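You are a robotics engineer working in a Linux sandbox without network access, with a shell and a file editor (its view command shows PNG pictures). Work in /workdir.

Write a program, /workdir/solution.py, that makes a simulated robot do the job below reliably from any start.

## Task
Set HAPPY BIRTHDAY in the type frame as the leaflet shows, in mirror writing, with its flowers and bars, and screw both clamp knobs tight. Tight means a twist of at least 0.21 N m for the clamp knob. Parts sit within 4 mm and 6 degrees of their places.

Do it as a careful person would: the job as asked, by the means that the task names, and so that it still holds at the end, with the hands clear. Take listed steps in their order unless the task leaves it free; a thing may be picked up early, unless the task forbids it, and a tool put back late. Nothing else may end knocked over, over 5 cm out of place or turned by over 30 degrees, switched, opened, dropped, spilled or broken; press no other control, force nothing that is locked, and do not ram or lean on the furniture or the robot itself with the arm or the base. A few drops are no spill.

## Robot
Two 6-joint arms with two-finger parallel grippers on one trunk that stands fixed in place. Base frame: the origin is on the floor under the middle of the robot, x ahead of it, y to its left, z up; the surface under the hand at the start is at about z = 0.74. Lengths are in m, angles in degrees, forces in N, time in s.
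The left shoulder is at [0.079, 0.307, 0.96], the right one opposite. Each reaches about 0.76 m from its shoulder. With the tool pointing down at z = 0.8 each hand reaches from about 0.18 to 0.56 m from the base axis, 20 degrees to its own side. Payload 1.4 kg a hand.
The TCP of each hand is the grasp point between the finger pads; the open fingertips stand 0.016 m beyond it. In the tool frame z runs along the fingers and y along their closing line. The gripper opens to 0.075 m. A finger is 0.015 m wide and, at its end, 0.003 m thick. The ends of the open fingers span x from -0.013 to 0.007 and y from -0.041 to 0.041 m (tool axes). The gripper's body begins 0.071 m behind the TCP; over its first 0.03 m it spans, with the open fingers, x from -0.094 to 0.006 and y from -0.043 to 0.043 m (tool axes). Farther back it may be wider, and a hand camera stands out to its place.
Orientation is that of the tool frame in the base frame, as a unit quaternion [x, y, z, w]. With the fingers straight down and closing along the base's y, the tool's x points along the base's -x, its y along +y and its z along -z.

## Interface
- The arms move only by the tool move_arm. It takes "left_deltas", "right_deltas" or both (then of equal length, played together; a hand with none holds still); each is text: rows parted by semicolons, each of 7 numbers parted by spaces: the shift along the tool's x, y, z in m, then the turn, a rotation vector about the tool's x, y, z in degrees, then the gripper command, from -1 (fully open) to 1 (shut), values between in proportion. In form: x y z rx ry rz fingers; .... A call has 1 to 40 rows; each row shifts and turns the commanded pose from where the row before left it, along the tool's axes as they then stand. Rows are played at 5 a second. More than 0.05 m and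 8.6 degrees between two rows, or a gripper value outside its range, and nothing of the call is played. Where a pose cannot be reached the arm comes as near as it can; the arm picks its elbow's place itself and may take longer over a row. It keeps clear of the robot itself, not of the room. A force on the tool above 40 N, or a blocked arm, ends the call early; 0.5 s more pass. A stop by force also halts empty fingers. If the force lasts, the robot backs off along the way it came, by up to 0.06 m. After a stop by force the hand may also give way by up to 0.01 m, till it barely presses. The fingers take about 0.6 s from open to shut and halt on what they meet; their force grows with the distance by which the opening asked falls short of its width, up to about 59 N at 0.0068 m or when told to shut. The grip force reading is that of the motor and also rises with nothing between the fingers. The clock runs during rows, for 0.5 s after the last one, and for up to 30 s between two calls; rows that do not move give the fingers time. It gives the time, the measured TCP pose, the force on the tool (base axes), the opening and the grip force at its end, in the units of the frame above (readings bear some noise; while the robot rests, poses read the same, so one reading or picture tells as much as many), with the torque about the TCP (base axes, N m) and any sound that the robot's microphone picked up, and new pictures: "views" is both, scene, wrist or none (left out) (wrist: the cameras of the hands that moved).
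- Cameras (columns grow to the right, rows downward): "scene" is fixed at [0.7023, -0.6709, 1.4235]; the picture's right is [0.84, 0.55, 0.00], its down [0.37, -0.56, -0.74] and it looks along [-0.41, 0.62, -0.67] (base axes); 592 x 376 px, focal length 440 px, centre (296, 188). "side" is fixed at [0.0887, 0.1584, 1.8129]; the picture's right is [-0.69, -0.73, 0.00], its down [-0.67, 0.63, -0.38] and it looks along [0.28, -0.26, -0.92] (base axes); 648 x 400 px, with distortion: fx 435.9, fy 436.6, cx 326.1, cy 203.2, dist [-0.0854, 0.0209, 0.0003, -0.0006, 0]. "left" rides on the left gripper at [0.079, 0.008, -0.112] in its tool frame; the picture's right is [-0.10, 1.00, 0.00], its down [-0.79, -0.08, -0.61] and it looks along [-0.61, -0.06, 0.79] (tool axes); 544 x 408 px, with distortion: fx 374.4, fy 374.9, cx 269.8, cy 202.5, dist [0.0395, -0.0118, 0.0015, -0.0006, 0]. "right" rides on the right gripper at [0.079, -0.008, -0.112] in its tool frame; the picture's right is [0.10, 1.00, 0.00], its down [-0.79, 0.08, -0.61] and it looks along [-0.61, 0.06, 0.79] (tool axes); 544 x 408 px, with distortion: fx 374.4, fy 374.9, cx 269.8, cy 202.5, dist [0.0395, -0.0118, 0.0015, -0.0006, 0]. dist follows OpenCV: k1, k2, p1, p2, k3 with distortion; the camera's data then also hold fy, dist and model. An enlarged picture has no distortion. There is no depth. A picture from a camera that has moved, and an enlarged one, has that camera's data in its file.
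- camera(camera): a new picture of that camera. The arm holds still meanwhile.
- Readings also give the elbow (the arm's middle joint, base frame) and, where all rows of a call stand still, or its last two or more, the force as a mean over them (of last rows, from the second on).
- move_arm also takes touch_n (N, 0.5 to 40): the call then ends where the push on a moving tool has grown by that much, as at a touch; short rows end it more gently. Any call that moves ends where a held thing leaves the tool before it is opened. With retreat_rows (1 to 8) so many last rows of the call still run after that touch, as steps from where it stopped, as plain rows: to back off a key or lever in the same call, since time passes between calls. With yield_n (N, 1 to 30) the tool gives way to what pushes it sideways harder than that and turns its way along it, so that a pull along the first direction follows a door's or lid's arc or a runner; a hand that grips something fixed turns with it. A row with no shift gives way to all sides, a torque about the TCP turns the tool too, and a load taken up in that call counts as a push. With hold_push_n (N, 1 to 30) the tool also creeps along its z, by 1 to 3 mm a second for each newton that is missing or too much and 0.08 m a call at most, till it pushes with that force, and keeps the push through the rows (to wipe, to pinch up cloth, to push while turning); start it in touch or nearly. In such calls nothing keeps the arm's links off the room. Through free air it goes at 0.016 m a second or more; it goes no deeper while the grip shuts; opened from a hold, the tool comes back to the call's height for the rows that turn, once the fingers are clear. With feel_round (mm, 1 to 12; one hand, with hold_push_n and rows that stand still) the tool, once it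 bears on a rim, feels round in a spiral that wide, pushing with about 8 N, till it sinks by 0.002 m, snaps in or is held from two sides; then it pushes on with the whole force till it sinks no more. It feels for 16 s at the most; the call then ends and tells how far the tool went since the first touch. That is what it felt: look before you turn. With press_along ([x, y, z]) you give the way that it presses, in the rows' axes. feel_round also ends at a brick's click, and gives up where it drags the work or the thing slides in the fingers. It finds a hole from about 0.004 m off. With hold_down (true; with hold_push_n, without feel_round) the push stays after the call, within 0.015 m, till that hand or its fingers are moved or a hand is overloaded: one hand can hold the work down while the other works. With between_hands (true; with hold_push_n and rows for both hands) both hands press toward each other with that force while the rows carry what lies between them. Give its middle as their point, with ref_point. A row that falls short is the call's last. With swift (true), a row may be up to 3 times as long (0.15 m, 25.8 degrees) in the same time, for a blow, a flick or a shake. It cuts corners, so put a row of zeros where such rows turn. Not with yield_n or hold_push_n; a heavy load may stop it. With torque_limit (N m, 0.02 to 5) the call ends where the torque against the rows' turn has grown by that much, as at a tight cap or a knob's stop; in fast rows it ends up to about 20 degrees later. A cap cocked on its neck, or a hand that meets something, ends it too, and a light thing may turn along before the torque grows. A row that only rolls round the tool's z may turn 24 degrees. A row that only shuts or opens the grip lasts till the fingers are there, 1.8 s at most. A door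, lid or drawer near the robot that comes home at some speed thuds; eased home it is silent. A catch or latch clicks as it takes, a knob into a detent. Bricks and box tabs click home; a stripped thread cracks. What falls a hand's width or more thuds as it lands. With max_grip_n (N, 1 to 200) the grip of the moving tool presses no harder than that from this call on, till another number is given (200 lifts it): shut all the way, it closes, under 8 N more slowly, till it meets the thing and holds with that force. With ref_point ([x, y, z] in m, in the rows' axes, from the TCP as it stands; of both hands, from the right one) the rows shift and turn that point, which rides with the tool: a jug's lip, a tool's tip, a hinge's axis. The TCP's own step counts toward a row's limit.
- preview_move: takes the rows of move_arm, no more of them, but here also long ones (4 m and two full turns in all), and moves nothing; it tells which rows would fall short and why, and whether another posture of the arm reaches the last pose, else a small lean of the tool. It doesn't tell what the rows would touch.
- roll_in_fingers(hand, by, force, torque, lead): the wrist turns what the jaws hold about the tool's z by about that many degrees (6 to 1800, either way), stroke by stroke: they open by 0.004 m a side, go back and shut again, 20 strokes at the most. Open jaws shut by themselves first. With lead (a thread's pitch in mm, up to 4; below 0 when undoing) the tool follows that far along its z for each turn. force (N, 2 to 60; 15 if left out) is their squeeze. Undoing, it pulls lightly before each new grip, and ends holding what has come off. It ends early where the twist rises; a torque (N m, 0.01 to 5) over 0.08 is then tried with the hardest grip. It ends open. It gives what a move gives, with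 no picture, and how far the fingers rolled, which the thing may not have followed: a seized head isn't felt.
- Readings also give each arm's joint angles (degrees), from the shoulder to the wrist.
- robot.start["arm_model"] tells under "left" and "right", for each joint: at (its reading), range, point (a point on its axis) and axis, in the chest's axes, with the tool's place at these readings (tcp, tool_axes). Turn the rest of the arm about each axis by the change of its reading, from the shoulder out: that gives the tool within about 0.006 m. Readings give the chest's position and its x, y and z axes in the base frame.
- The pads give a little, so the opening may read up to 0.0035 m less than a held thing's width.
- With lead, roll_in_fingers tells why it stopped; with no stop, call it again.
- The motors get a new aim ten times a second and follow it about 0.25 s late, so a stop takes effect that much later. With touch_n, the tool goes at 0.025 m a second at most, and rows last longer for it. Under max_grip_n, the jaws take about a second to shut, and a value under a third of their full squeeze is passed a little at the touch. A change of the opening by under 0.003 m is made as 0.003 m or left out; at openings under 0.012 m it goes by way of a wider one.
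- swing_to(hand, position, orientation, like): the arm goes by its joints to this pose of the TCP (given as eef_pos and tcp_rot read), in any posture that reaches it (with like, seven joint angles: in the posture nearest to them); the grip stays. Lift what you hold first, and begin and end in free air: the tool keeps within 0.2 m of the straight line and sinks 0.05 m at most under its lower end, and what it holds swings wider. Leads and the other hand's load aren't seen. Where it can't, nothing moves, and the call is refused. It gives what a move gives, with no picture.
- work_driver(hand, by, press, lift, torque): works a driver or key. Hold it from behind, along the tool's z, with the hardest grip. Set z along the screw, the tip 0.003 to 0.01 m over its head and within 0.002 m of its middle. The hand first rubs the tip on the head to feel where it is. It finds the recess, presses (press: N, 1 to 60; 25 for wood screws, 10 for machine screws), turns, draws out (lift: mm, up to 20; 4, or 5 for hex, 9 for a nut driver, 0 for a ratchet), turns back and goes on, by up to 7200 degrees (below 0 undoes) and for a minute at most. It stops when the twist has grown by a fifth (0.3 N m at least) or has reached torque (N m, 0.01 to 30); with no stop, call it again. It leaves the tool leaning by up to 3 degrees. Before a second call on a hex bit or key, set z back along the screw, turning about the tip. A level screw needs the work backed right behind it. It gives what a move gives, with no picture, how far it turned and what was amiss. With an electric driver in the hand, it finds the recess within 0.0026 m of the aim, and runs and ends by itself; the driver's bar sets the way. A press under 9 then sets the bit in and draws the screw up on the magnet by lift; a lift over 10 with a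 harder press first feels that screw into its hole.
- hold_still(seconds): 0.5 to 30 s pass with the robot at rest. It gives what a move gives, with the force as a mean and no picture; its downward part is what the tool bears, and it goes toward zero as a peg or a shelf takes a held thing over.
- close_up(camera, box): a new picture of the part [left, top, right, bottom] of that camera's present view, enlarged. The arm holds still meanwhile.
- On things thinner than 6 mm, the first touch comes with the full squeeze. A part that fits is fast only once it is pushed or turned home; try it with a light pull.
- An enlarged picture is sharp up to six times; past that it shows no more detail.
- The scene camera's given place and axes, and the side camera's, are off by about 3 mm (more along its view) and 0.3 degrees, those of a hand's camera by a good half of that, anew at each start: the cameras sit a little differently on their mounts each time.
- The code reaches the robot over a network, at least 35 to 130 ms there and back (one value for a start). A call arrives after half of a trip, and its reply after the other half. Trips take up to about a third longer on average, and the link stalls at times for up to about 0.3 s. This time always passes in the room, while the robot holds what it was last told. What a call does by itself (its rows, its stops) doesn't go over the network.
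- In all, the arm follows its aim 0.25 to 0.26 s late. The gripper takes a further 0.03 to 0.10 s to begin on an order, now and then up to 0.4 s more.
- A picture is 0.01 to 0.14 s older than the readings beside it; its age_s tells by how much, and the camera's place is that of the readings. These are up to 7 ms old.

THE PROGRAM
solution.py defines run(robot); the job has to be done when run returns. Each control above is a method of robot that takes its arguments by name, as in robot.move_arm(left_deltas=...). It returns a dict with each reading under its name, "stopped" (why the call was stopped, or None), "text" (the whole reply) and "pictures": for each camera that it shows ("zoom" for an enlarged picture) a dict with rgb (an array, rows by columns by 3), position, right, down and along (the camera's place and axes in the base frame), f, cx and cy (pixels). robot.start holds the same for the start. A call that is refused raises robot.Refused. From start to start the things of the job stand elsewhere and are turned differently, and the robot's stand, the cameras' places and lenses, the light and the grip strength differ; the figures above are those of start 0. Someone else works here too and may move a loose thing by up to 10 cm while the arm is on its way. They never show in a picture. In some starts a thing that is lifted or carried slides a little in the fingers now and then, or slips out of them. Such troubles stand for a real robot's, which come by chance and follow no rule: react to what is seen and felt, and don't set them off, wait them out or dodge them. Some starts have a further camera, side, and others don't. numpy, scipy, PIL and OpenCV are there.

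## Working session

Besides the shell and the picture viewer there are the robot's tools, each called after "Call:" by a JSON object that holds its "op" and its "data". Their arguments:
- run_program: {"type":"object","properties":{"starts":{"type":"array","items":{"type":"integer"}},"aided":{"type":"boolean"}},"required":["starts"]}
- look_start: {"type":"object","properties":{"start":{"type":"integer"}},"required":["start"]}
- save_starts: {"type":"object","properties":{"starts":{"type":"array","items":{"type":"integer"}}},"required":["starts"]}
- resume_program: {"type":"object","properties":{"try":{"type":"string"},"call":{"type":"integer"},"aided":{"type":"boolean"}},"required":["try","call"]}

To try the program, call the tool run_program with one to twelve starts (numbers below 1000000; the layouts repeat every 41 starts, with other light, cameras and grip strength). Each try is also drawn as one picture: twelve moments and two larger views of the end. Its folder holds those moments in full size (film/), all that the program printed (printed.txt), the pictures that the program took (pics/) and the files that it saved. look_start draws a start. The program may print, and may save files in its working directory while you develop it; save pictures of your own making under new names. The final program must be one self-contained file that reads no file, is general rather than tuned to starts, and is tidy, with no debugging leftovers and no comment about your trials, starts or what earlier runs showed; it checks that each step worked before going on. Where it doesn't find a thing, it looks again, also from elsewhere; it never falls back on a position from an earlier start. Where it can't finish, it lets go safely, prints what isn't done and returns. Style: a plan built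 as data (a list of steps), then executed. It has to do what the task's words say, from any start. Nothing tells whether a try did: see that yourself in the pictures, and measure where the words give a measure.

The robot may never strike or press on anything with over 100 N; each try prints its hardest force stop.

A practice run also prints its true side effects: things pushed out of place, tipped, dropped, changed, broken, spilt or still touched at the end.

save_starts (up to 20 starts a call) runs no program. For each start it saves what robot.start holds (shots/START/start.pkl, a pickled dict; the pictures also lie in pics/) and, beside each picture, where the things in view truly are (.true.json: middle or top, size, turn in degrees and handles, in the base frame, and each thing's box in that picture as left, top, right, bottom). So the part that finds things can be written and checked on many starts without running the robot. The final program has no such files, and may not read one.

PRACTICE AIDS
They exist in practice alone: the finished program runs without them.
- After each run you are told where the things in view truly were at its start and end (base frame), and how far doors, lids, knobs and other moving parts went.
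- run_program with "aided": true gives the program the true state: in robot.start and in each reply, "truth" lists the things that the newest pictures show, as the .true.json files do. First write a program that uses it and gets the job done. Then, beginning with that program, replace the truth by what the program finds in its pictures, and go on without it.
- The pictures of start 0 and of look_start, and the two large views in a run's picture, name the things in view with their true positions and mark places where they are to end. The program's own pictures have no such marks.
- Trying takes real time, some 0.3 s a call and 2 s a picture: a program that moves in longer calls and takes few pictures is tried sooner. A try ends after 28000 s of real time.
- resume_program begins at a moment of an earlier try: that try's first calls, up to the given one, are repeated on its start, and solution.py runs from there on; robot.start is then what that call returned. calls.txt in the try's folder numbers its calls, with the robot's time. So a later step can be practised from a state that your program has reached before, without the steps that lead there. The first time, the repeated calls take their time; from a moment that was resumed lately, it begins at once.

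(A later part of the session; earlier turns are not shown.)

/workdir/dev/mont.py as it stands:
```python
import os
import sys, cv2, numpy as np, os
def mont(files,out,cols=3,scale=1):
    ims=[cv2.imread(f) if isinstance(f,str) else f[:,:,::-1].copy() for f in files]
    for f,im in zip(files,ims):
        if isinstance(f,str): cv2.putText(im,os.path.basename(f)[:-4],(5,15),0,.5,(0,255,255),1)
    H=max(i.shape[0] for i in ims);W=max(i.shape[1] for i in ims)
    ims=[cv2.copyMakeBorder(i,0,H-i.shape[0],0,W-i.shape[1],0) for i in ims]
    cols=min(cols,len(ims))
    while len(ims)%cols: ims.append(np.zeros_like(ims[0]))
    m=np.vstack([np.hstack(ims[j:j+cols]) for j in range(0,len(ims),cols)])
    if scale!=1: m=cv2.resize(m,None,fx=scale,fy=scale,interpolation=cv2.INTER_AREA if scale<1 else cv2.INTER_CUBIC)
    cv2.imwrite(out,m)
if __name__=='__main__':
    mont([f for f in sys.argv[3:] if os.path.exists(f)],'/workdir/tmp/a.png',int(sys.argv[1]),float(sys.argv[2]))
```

View /workdir/tmp/a.png

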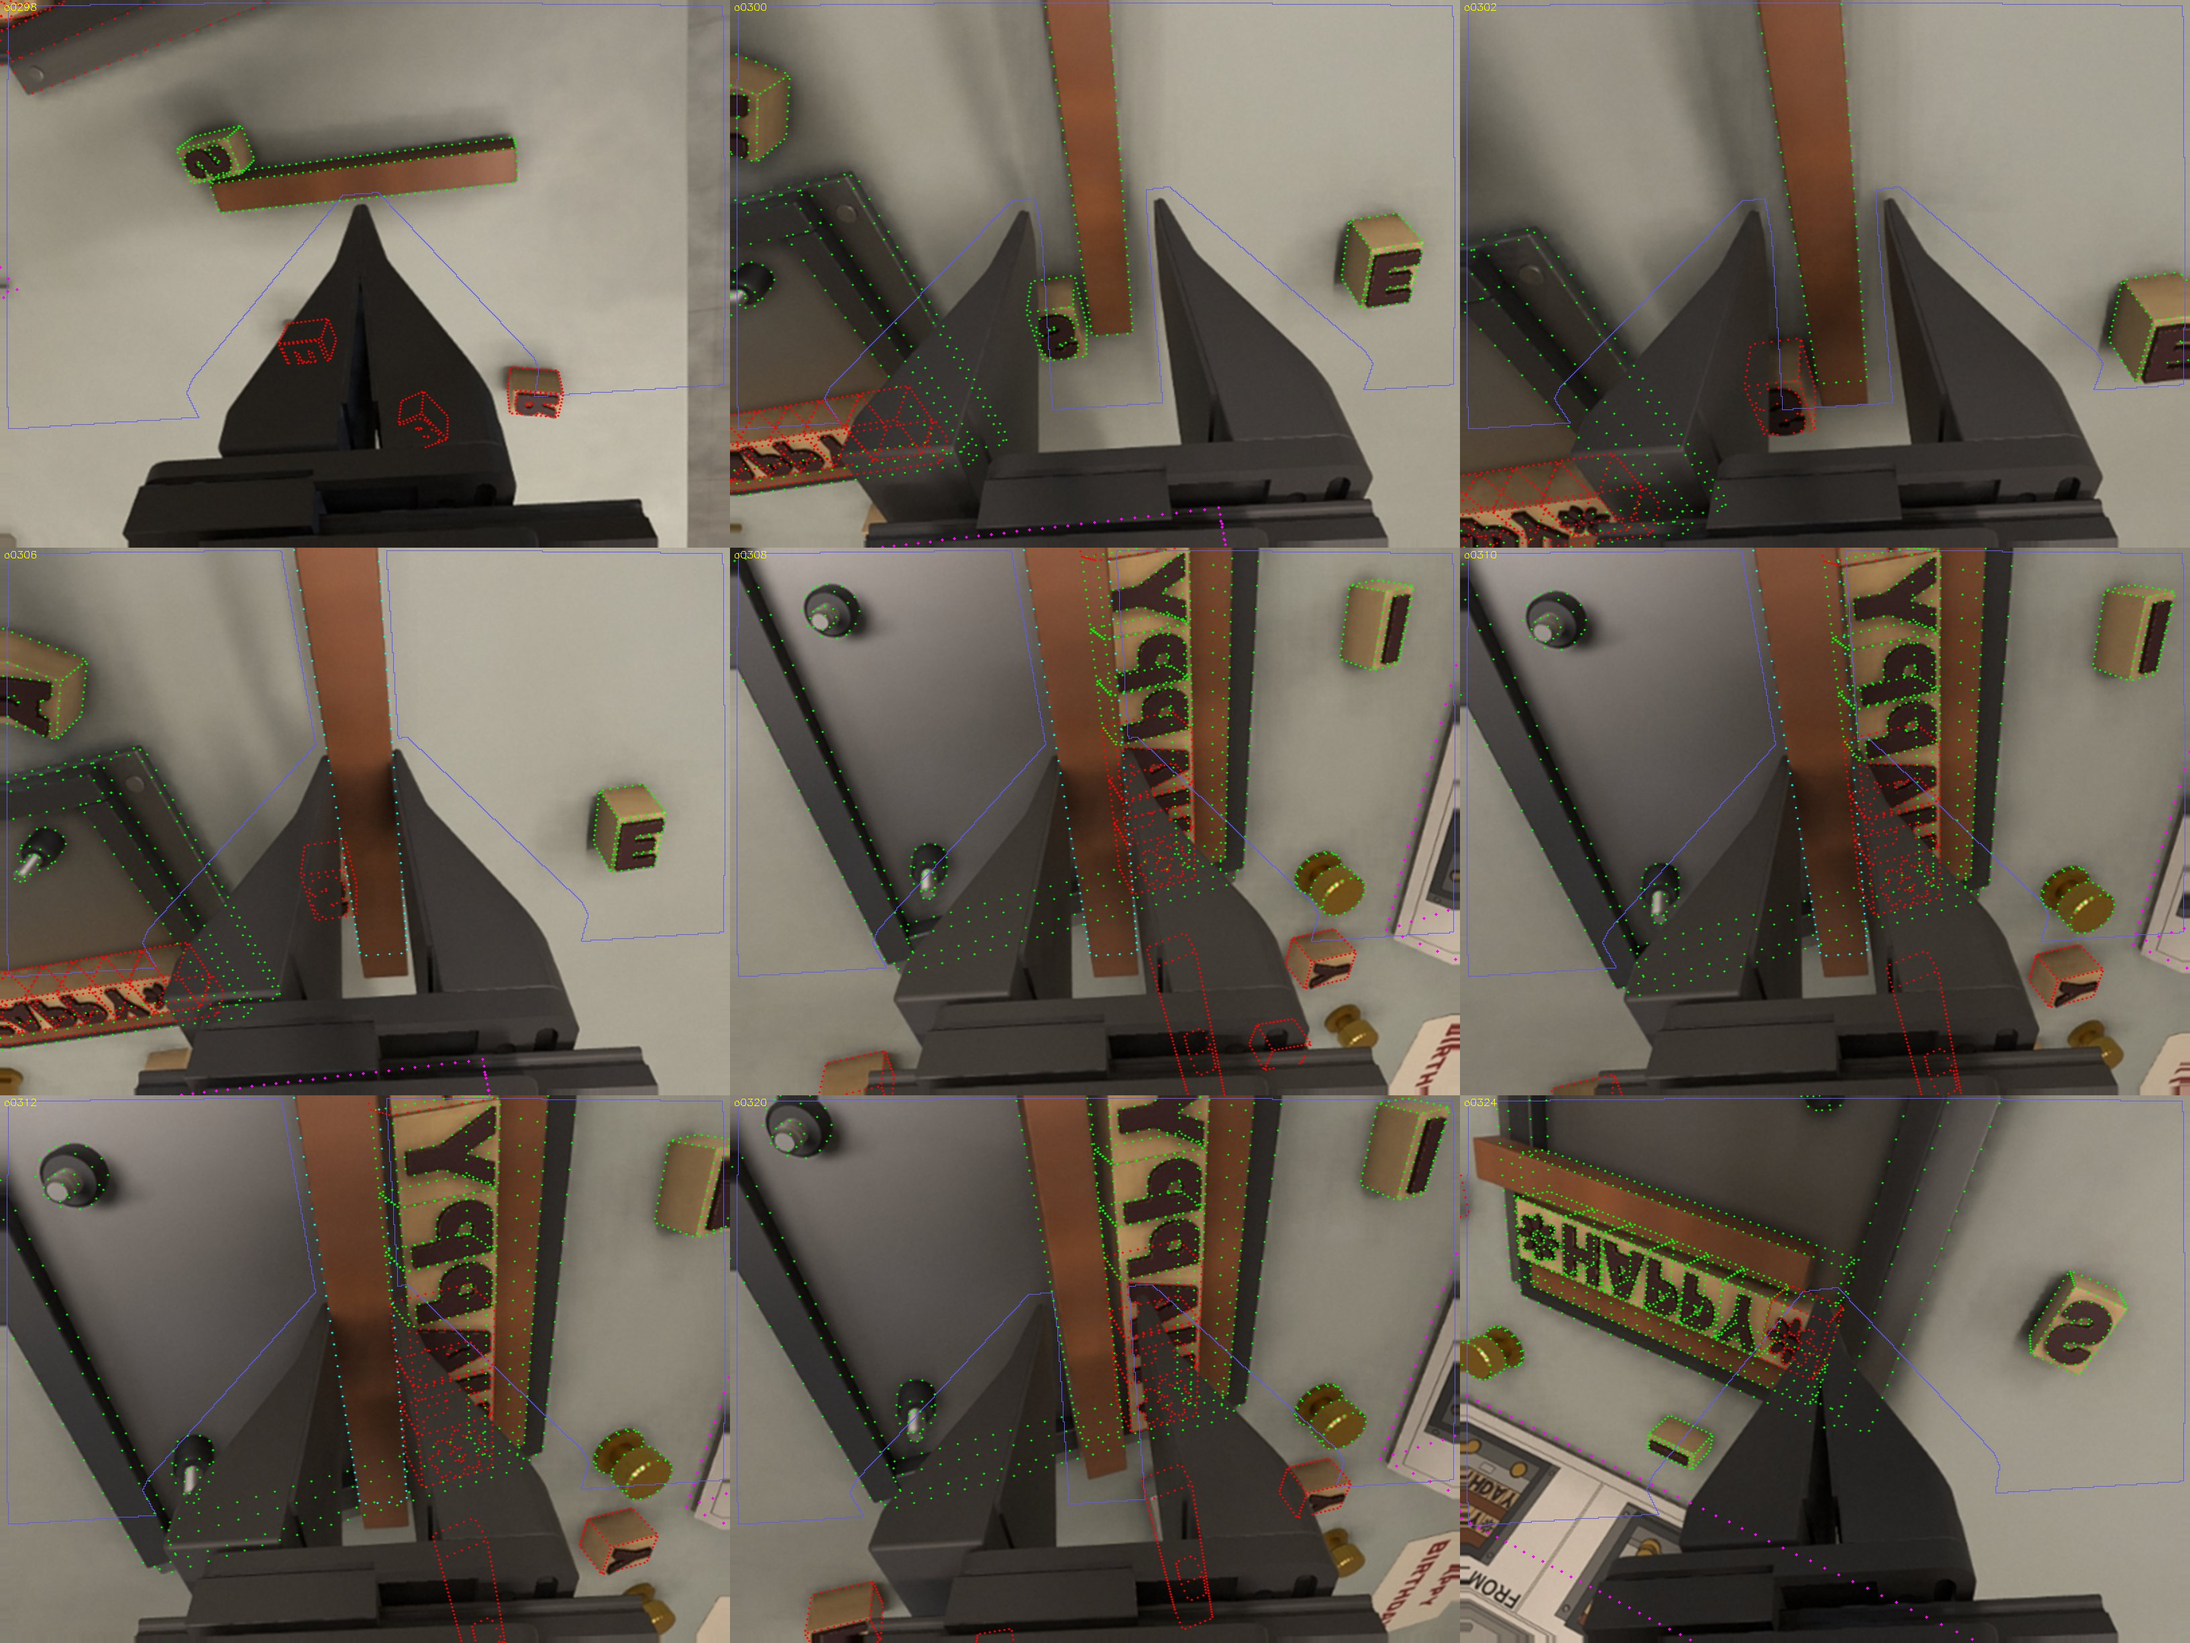

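```bash
cd /workdir; cat src/d_world.py
```

```text
# ---------------------------------------------------------------- what is where

# An arm's errors, six numbers each. LOCAL and STRETCH change as it moves; STRETCH counts only with the elbow nearly straight.
MOUNT, ZERO, FLEX, LASH, LENS, LOCAL, STRETCH = range(7)
ARM_DOUBT = np.array([spread(3, 1), np.array([1.5, 1.5, 2, 2.5, 2.5, 3]) * DEG, np.array([0, .06, .06, .3, .3, .3]) * DEG,
                      np.full(6, 0.05 * DEG), spread(1.7, 0.2), np.full(6, 0.08 * DEG), np.array([7, 7, 2, 0, 0, 0]) * MM])
PLAY = np.array([0.17, 0.05, 0.04, 0.09, 0.1, 0.07]) * DEG
LYING_FLAT = np.r_[20 * MM, 20 * MM, 0.15 * MM, 0.15 * DEG, 0.15 * DEG, 30 * DEG]
ROWS = ('*HAPPY*', 'BIRTHDAY')
STOCK = Counter(''.join(ROWS), bar=2, clamp=1, knob=2)
LEAST_SHARE = {'frame': 0.45, 'clamp': 0.55, 'bar': 0.65, 'knob': 0.5, **dict.fromkeys(WIDTH, 0.6)}
WEIGHT = {'bar': 0.3, 'knob': 0.5, 'clamp': 1.5}
GATE, TABLE_FRONT, SAFE_LEAD = 35, 0.235, 0.15


@dataclass(eq=False)
class Thing:
    """merit tells how well it has been seen, and lead by how much, over all views, a block's letter has beaten other readings."""
    kind: str
    T: np.ndarray
    merit: float = 0.0
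    lead: float = 0.0
    missed: int = 0
    placed: bool = False
    place: np.ndarray = None
    failures: tuple = ()

    @property
    def sure(self):
        return self.placed or (self.merit > LEAST_SHARE[self.kind] + 0.08 and not self.missed)

    @property
    def unread(self):
        return self.kind in WIDTH and self.lead < SAFE_LEAD and not self.placed

    @property
    def shape(self):
        return SHAPES[self.kind]

    @property
    def middle(self):
        return apply(self.T, self.shape.middle)

    @property
    def solids(self):
        return self.shape.solids.at(self.T)


def likenesses(kind, T, near):
    """Of the poses in which a thing at T looks the same, the one most like near."""
    if kind == 'knob':
        return T @ turn(heading(inv(T) @ near) * Z)
    return T @ turn(np.pi * Z) if kind in TWO_WAYS and T[:3, 0] @ near[:3, 0] < 0 else T


def convincing(kind, fit, least_shown, hemmed_in=False):
    """Whether a fit shows the thing. Among other wood, a block shows little but its letter."""
    return (fit is not None and (fit.share > LEAST_SHARE[kind] or (hemmed_in and kind in WIDTH and fit.telling > 0.72))
            and fit.shown > least_shown and fit.count >= 15)


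class World:
    """A Kalman filter over the poses of the things and the errors of the arms and their cameras."""

    def __init__(self):
        self.cov, self.slots, self.errors = np.zeros((0, 0)), {}, {}
        self.things, self.frame, self.easel, self.grey, self.joints = [], None, Solids([]), {}, {}
        self.frame_guess, self.found_at, self.held, self.paper = None, [], dict.fromkeys(SIDE), np.zeros((0, 3))
        for hand in SIDE:
            self.errors[hand] = np.zeros_like(ARM_DOUBT)
            self.errors[hand][LASH] = PLAY
            self.renew(hand, ARM_DOUBT.ravel())

    def renew(self, key, doubt):
        """Forget how sure the filter was about key."""
        if key not in self.slots:
            self.slots[key] = len(self.cov) + np.arange(len(doubt))
            self.cov = np.pad(self.cov, (0, len(doubt)))
        i = self.slots[key]
        self.cov[i], self.cov[:, i] = 0, 0
        self.cov[i, i] = doubt ** 2

    def add(self, thing, doubt=LYING_FLAT):
        if thing not in self.things:
            self.things.append(thing)
        self.renew(thing, doubt)
        return thing

    def remove(self, thing):
        if thing not in self.things:
            return
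        self.things.remove(thing)
        gone = self.slots.pop(thing)
        self.cov = np.delete(np.delete(self.cov, gone, 0), gone, 1)
        self.slots = {key: i - 6 * (i[0] > gone[0]) for key, i in self.slots.items()}

    def loosen(self, thing, mm, degrees):
        i = self.slots[thing][[0, 1, 5]]
        self.cov[i, i] += np.array([mm * MM, mm * MM, degrees * DEG]) ** 2

    def make_room(self, block):
        """A block that is slid into its place pushes those on its right into theirs."""
        for thing in self.things:
            if thing.placed and thing.kind in WIDTH and abs(thing.place - block.place)[0, 3] < MM:
                gap = (self.in_frame(thing.T) - thing.place)[1, 3]
                if gap > 2.5 * MM:
                    thing.T = shift((MM - gap) * self.frame.T[:3, 1]) @ thing.T
                    self.loosen(thing, 1.5, 2)

    def loose(self, kind):
        return [thing for thing in self.things if thing.kind == kind and thing.sure and not thing.placed]

    def lacking(self):
        return STOCK - Counter(thing.kind for thing in [*self.things, *self.held.values()] if thing and thing.sure)

    def in_frame(self, T):
        return inv(self.frame.T) @ T

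    def load(self, hand):
        return WEIGHT.get(self.held[hand].kind, 0.1) if self.held[hand] else 0.0

    def solids(self, without=(), near=None, within=0.0):
        return Solids.join([self.easel] + [thing.solids for thing in self.things if thing not in without and (
            near is None or np.linalg.norm(thing.T[:2, 3] - near[:2]) < within + thing.shape.radius)])

    @property
    def cruise(self):
        """The height at which the hand and its load pass over everything on the table."""
        return max([TABLE + STUD_TOP] + [apply(thing.T, thing.shape.corners)[:, 2].max() for thing in self.things]) + 14 * MM

    def floor(self, p):
        inside = self.frame is not None and (abs(apply(inv(self.frame.T), p)[:2]) < INSIDE).all()
        return TABLE + BED * inside

    # The arms as they truly stand.

    def note_joints(self, hand, q, lash):
        if hand in self.joints:
            moved = abs(q - self.joints[hand][0])
            keep = np.exp(-moved.max() / (15 * DEG)) * np.where(moved > 0.15 * DEG, 0.85, 0.99)
            for part in (LOCAL, STRETCH):
                i = self.slots[hand].reshape(-1, 6)[part]
                self.errors[hand][part] *= keep
                self.cov[i] *= keep[:, None]
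                self.cov[:, i] *= keep
                self.cov[i, i] += ARM_DOUBT[part] ** 2 * (1 - keep ** 2)
        self.joints[hand] = q, lash

    def stretch(self, hand):
        return np.clip((50 - self.joints[hand][0][2] / DEG) / 26, 0, 1.1) ** 2

    def mount(self, hand):
        e = self.errors[hand]
        return nudge(shift(shoulder(hand)), e[MOUNT] + self.stretch(hand) * e[STRETCH]) @ shift(-shoulder(hand))

    def bends(self, hand, q, lash):
        e = self.errors[hand]
        return e[ZERO] + e[FLEX] * weight_torques(hand, q, self.load(hand)) - e[LASH] * lash + e[LOCAL]

    def angles(self, hand):
        q, lash = self.joints[hand]
        return q + self.bends(hand, q, lash)

    def tool(self, hand):
        return self.mount(hand) @ fk(hand, self.angles(hand))

    def angles_for(self, hand, T):
        return ik(hand, inv(self.mount(hand)) @ T)

    def strain(self, hand, T):
        q = self.angles_for(hand, T)
        read = q - self.errors[hand][ZERO]
        gap = stand_gap(fk(hand, read))
        cost = strain(read) + (np.maximum(0, 0.025 - gap) / 0.007) ** 2
        return np.where((q[..., 2] > BEND + 12 * DEG) & (gap > 0.004), cost, np.inf)

    def lens(self, hand):
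        return nudge(HAND_CAMERA[hand], self.errors[hand][LENS])

    def aim(self, view):
        """Give the view its camera's pose; return how that pose depends on the filter's state."""
        hand = view.hand
        tool, (q, lash) = self.tool(hand), self.joints[hand]
        view.T = tool @ self.lens(hand)
        J = carry(view.eye - tool[:3, 3]) @ jacobian(hand, self.angles(hand))
        return np.hstack([carry(view.eye - shoulder(hand)), J, J * weight_torques(hand, q, self.load(hand)), -J * lash,
                          np.kron(np.eye(2), tool[:3, :3]), J, self.stretch(hand) * np.eye(6)])

    # Learning from pictures.

    def relation(self, view, thing):
        """State indices, their effect on the pose in which the view sees the thing, and that pose's covariance."""
        J = self.aim(view)
        J = np.hstack([np.eye(6), -carry(thing.T[:3, 3] - view.eye) @ J])
        i = np.r_[self.slots[thing], self.slots[view.hand]]
        return i, J, J @ self.cov[np.ix_(i, i)] @ J.T

    def absorb(self, view, thing, fit):
        """Take a fit in, unless it disagrees with what is known."""
        i, J, S = self.relation(view, thing)
        sight, rough = thing.middle - view.eye, {'knob': 3, 'clamp': 2}.get(thing.kind, 1)
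        noise = np.diag(spread(0.15 * rough, 0.15 * rough * MM / thing.shape.radius / DEG) ** 2)
        noise[:3, :3] += np.outer(sight, sight) * (0.15 * rough * MM / thing.shape.radius) ** 2
        r = offset(thing.T, likenesses(thing.kind, fit.T, thing.T))
        r = r + np.linalg.solve(fit.info + np.diag(spread(100, 60) ** -2), fit.pull)
        gain = np.linalg.solve(np.eye(6) + fit.info @ (S + noise), fit.info)
        if r @ gain @ r > GATE:
            return False
        cross = self.cov[:, i] @ J.T
        step = cross @ gain @ r
        self.cov -= cross @ ((gain + gain.T) / 2) @ cross.T
        for key, slot in self.slots.items():
            if isinstance(key, Thing):
                key.T = nudge(key.T, step[slot])
            else:
                self.errors[key] += step[slot].reshape(self.errors[key].shape)
        self.aim(view)
        thing.missed = 0
        if thing.kind not in WIDTH or unit(view.eye - thing.middle)[2] > LEGIBLE:
            thing.merit = max(thing.merit, fit.share * fit.shown * min(1, 0.4 + 0.6 * view.detail(thing.middle)))
        return True

    def balance(self, view):
        """Balance a view's colours on the bare table."""
        pixels = grid(*[np.linspace(4, n - 5, 40) for n in view.size])
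        points = view.on_plane(pixels, TABLE)
        bare = ((points[:, :2] > (0.28, -0.5)) & (points[:, :2] < (0.7, 0.5))).all(1) & (view.sample(view.free, pixels) > 0)
        bare[bare] = ~self.solids().hide(points[bare], view.eye, 5 * MM)
        if bare.sum() > 60 or view.hand not in self.grey:
            self.grey[view.hand] = np.median(view.sample(view.rgb, pixels[bare] if bare.any() else pixels), 0) + 1.0
        view.balance(self.grey[view.hand])

    def around(self, T, kind, without):
        return self.solids([*without, *(t for t in self.things if t.missed)], T[:3, 3], SHAPES[kind].radius + 0.06)

    def track(self, view, thing, most_play):
        """Fit a known thing near where it is expected; return whether it was there."""
        far = view.detail(thing.middle) < 0.4 and np.linalg.norm(thing.middle - view.eye) > 0.23
        if far or view.shows(apply(thing.T, thing.shape.edges[:, :3])).sum() < 30:
            return False
        S = self.relation(view, thing)[2]
        play = 2.5 * np.sqrt(S.diagonal()[:3].max() + S[5, 5] * thing.shape.radius ** 2)
        if play > most_play:
            return False
        doubt = 2 * S + np.diag(spread(0.4, 0.3 * MM / thing.shape.radius / DEG) ** 2)
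        others = self.around(thing.T, thing.kind, [thing])
        fit = fit_edges(view, thing.shape, thing.T, doubt, play, others)
        least_shown = (0.25 if play < 5 * MM else 0.5) * (0.4 if thing.shape.radius > 0.05 else 1)
        slid = seek_ends(view, thing.shape, fit, doubt, others, 48 * MM) if thing.kind in LONG and not thing.placed else None
        if convincing(thing.kind, slid, least_shown):
            _log(None, 'ENDS', thing.kind, (inv(thing.T) @ slid.T)[:3, 3].round(4), fit.share, slid.share, fit.amiss, slid.amiss, fit.count, slid.count)
            fit, thing.T = slid, thing.T @ shift((inv(thing.T) @ slid.T)[0, 3] * X)
            self.loosen(thing, 2, 0)
        return convincing(thing.kind, fit, least_shown, thing.placed) and not self.jammed(thing, fit.T) and self.absorb(view, thing, fit)

    def jammed(self, thing, T):
        """Whether a block in the frame would, at T, reach well into another."""
        blocks = [t for t in self.things if t.placed and t.kind in WIDTH]
        core = apply(T, prism(rectangle(WIDTH.get(thing.kind, 0) - 6 * MM, DEPTH - 6 * MM), WOOD / 3, WOOD / 2))
        return thing in blocks and Solids.join(t.solids for t in blocks if t is not thing).gap(core).min() < 0

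    def track_loosely(self, view, things, slots, doubt):
        """The things that can be tracked with this much more doubt about part of the state, which is kept only if there are any."""
        before = self.cov.copy()
        self.cov[slots, slots] += doubt ** 2
        found = {thing for thing in things if self.track(view, thing, 25 * MM)}
        self.cov = self.cov if found else before
        return found

    def fit_freely(self, view, thing):
        """The pose in which the view shows a thing if it need not lie flat; None if it is not there."""
        tilt = min(10 * DEG, 4 * MM / thing.shape.radius)
        doubt = self.relation(view, thing)[2] + np.diag(np.r_[2 * MM, 2 * MM, 4 * MM, tilt, tilt, tilt / 2] ** 2)
        fit = fit_edges(view, thing.shape, thing.T, doubt, 8 * MM, self.around(thing.T, thing.kind, [thing]))
        return fit.T if convincing(thing.kind, fit, 0.3, thing.placed) else None

    def fit_guess(self, view, kind, T, aimed, rivals):
        """Fit a guess that was made for the table's height, with the camera thought to be at aimed."""
        top = SHAPES[kind].corners[:, 2].max()
        T = view.T @ inv(aimed) @ T
        pixel = view.pixels(apply(T, top * Z)[None])
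        floor = self.floor(view.on_plane(pixel, TABLE + BED + top)[0])
        T = flat(*view.on_plane(pixel, floor + top)[0, :2], heading(T), floor)
        play = 4 * MM if kind in WIDTH else 9 * MM
        probe = self.add(Thing(kind, T), np.r_[play / 2, play / 2, LYING_FLAT[2:5], 4 * DEG])
        S = self.relation(view, probe)[2]
        self.remove(probe)
        fit = fit_edges(view, SHAPES[kind], T, S + np.diag(spread(0.5, 0.5) ** 2), play, self.around(T, kind, rivals))
        if fit is not None and kind in LONG:
            fit.share = min(fit.share, fit.telling + 0.1)
        return fit

    def take_guess(self, view, options, aimed, seen, only_known):
        """Fit the best of these (score, kind, pose) guesses at one spot, and match it with a known thing or add it."""
        spot = (view.T @ inv(aimed) @ options[0][2])[:3, 3]
        rivals = [t for t in self.things if t is not self.frame and np.linalg.norm(t.T[:2, 3] - spot[:2]) < 0.018]
        if any(t in seen for t in rivals):
            return
        fits = [(score, kind, self.fit_guess(view, kind, T, aimed, rivals)) for score, kind, T in options
                if score > max(0.66, options[0][0] - 0.1)]
        fits = [(score + fit.share, kind, fit) for score, kind, fit in fits if convincing(kind, fit, 0.85 if kind in WIDTH else 0.5 if kind in LONG else 0.7)]
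        if not fits:
            return
        _, kind, fit = max(fits, key=lambda entry: entry[0])
        spot = fit.T[:3, 3]
        known = [t for t in self.things if t.kind == kind and t not in seen and np.linalg.norm(t.T[:3, 3] - spot) < 0.08]
        thing = next((t for t in sorted(known, key=lambda t: np.linalg.norm(t.T[:3, 3] - spot)) if self.absorb(view, t, fit)), None)
        if thing is None:
            if only_known or (kind in WIDTH and unit(view.eye - spot)[2] < LEGIBLE + 0.05):
                return
            if any(t.placed or (t.kind != kind and t.merit > fit.share and not t.missed) for t in rivals):
                return
            thing = self.add(Thing(kind, flat(*spot[:2], heading(fit.T), self.floor(spot))))
            if not self.absorb(view, thing, fit):
                return self.remove(thing)
            for rival in rivals:
                self.remove(rival)
        seen.add(thing)

    def read(self, view, thing):
        """Read a block's letter again if the view is good; return the block, or a new one in its stead if it was misread."""
        top = apply(thing.T, prism(rectangle(WIDTH[thing.kind], DEPTH), WOOD, RELIEF))
        if (view.detail(thing.middle) < 0.75 or unit(view.eye - thing.middle)[2] < LEGIBLE or not view.shows(np.linspace(top, top[::-1], 5)).all()
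                or self.around(thing.T, thing.kind, [thing]).hide(top, view.eye, 0).any()):
            return thing
        scores = read_letter(view, thing.T)
        thing.lead += scores.pop((thing.kind, 1)) - max(scores.values())
        if thing.lead > -0.02:
            return thing
        kind, way = max(scores, key=scores.get)
        _log(None, 'REREAD', thing.kind, kind, way, thing.lead, thing.T[:2, 3])
        self.remove(thing)
        return self.add(Thing(kind, thing.T @ turn(np.arccos(way) * Z), thing.merit, -thing.lead), LYING_FLAT * [0.1, 0.1, 1, 1, 1, 0.1])

    def find_bars(self, view, kind, seen):
        size, aimed = BAR if kind == 'bar' else CLAMP, view.T

        def wanted(points):
            return ~self.easel.hide(points, view.eye, 0.01) & (self.frame.solids.gap(points - 0.01 * Z) > 0.002)

        for T in find_rectangles(view, 0.7 * size[2], [size[:2]], np.arange(0, 180, 3) * DEG, kind == 'bar', wanted):
            top = apply(T, grid(np.linspace(-0.07, 0.07, 15), [-0.003, 0.003], [0.7 * size[2]]))
            shown = top[view.shows(top) & ~self.easel.hide(top, view.eye, 0.01)]
            if len(shown) < 14 or Solids.join(t.solids for t in self.things if t in seen or t.placed).gap(top).min() < 0:
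                continue
            _, red, yellow = tints(view.sample(view.colour, view.pixels(shown)))
            on_table = top[:, 0].min() > self.frame.T[0, 3] - TABLE_FRONT
            if on_table and np.mean(red > 0.2 if kind == 'bar' else (red < 0.2) & (yellow < 0.25)) > 0.8:
                self.take_guess(view, [(0.7, kind, T @ shift(x * MM * X)) for x in (0, -15, 15, -30, 30, -45, 45)], aimed, seen, False)

    def find_frame(self, view):
        """Seek the frame. Its parallel edges also fit a rail's width off, so it is taken only once it wins clearly."""
        def fits(guesses):
            found = [fit_edges(view, SHAPES['frame'], T, np.diag(spread(6, 2) ** 2), 7 * MM, Solids([])) for T in guesses]
            return sorted((fit for fit in found if fit is not None and fit.shown > 0.45), key=lambda fit: -fit.share)

        outlines, turns = [2 * INSIDE, 2 * (INSIDE + RAIL)], np.arange(-15, 16, 2.5) * DEG
        found = fits(find_rectangles(view, RAIL_TOP, outlines, turns, False, lambda p: abs(p[:, 1]) < 0.4)[:3])
        found = found and fits(found[0].T @ shift(d * RAIL) for d in grid([-1, 0, 1], [-1, 0, 1], [0]))
        if found and found[0].share > 0.6:
            best = found[0]
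            self.frame_guess = flat(*best.T[:2, 3], heading(best.T))
            rivals = [fit.share for fit in found if np.linalg.norm(offset(fit.T, best.T)[:2]) > RAIL / 2]
            if best.shown > 0.5 and best.share > 0.14 + max(rivals + [0.62]):
                self.frame = self.add(Thing('frame', self.frame_guess, placed=True))
                if not self.absorb(view, self.frame, best):
                    self.frame = self.remove(self.frame)

    def observe(self, view):
        """Learn from a balanced view; return the things that it showed."""
        seen = set()

        def track_all(most_play):
            for thing in sorted(self.things, key=lambda t: (t is not self.frame, -view.detail(t.middle))):
                if thing not in seen and self.track(view, thing, most_play):
                    seen.add(thing)

        def wanted(point):
            known = Solids.join(t.solids for t in self.things if t in seen or t.placed)
            return not self.easel.hide(point[None], view.eye, 0.015)[0] and known.gap(point[None] - 0.008 * Z)[0] > 0.002

        track_all(10 * MM)
        if not seen:
            seen |= self.track_loosely(view, self.things, self.slots[view.hand].reshape(-1, 6)[LOCAL, 3:5], 0.8 * DEG)
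        for only_known in (True, False, False)[len(seen) > 1:]:
            aimed = view.T
            for options in find_small_things(view, wanted):
                self.take_guess(view, options, aimed, seen, only_known)
            track_all(25 * MM)
            if not only_known and np.linalg.norm(offset(aimed, view.T)[3:]) < DEG:
                break
        if self.frame is None:
            self.find_frame(view)
        else:
            self.weed(view, seen)
            self.note_paper(view)
        return {self.read(view, thing) if thing.unread else thing for thing in seen if thing in self.things}

    def weed(self, view, seen):
        """Seek the things that may have been nudged, note those that are gone, seek the long ones anew, and forget what is not there."""
        empty = not self.held[view.hand]
        for thing in [t for t in self.things if seen and t not in seen and t.sure and (not t.placed or (t.kind in WIDTH and empty))]:
            seen |= self.track_loosely(view, [thing], self.slots[thing][[0, 1, 5]], np.array([1, 1, 0.7 / thing.shape.radius]) * 2.5 * MM)
        for thing in [t for t in self.things if t not in seen and not t.placed]:
            top = apply(thing.T, thing.shape.corners[thing.shape.corners[:, 2] > 0.01] * [1.1, 1.1, 1])
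            clear = view.shows(top) & ~self.around(thing.T, thing.kind, [thing]).hide(top, view.eye, 0)
            thing.missed += bool(seen) and clear.mean() > 0.8 and view.detail(thing.middle) > 0.9
        for kind in LONG:
            if kind in self.lacking():
                self.find_bars(view, kind, seen)
        for thing in [t for t in self.things if t.missed > 1 or (not t.sure and STOCK[t.kind] and not self.lacking()[t.kind])]:
            self.remove(thing)

    def note_paper(self, view):
        """Remember the points on the table where the view shows the printed card."""
        above = view.from_above(TABLE, 5 * MM, 0.4)
        if above is not None:
            points, colour, seen = above
            _, red, yellow = tints(colour)
            points = points[cv2.morphologyEx((seen & (red > 0.06) & (yellow < 0.12)).astype(np.uint8), cv2.MORPH_OPEN, np.ones((7, 7))) > 0]
            points = points[~Solids.join([self.easel, self.frame.solids]).hide(points, view.eye, 0.02)]
            self.paper = np.unique(np.vstack([self.paper, (points / (4 * MM)).round() * 4 * MM]), axis=0)

    def wood(self, view):
        """Points on the table where the view shows wood or brass."""
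        above = view.from_above(TABLE, 5 * MM, 0.15)
        if above is None:
            return np.zeros((0, 3))
        points, colour, seen = above
        _, red, yellow = tints(colour)
        warm = (seen & (red + yellow > 0.28) & (yellow > 0.04) & (red > 0.08)).astype(np.uint8)
        wide = cv2.dilate(cv2.morphologyEx(warm, cv2.MORPH_OPEN, np.ones((12, 12))), np.ones((5, 5)))
        points = points[cv2.erode(warm, np.ones((2, 2))) > wide]
        return points[~self.easel.hide(points, view.eye, 0.02)]

    def strays(self, sightings):
        """Of the wood seen from each eye, the points that no sure thing accounts for; and the places of the unsure things."""
        known, lacking = Solids.join(thing.solids for thing in self.things if thing.sure), self.lacking()
        unsure = [t for t in self.things if (lacking[t.kind] and not t.sure) or (t.unread and WIDTH.keys() & lacking)]
        return np.vstack([points[~known.hide(points, eye, 0.024 * (eye[2] - TABLE))] for eye, points in sightings]
                         + [apply(t.T, t.shape.corners) for t in unsure])
```

```bash
cd /workdir; R=runs/047_start57; python3 dev/mont.py 3 0.6 $R/o0340.jpg $R/o0342.jpg $R/o0344.jpg $R/o0363.jpg $R/o0365.jpg $R/o0387.jpg; sed -n 343,352p $R/calls.txt | cut -c1-300
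```

```text
343 613.1 s move_arm
344 613.1 s camera
345 614.6 s move_arm
346 615.8 s move_arm
347 617.0 s move_arm
348 618.1 s move_arm
349 619.1 s move_arm
350 620.0 s move_arm
351 621.6 s move_arm
352 622.4 s swing_to
```

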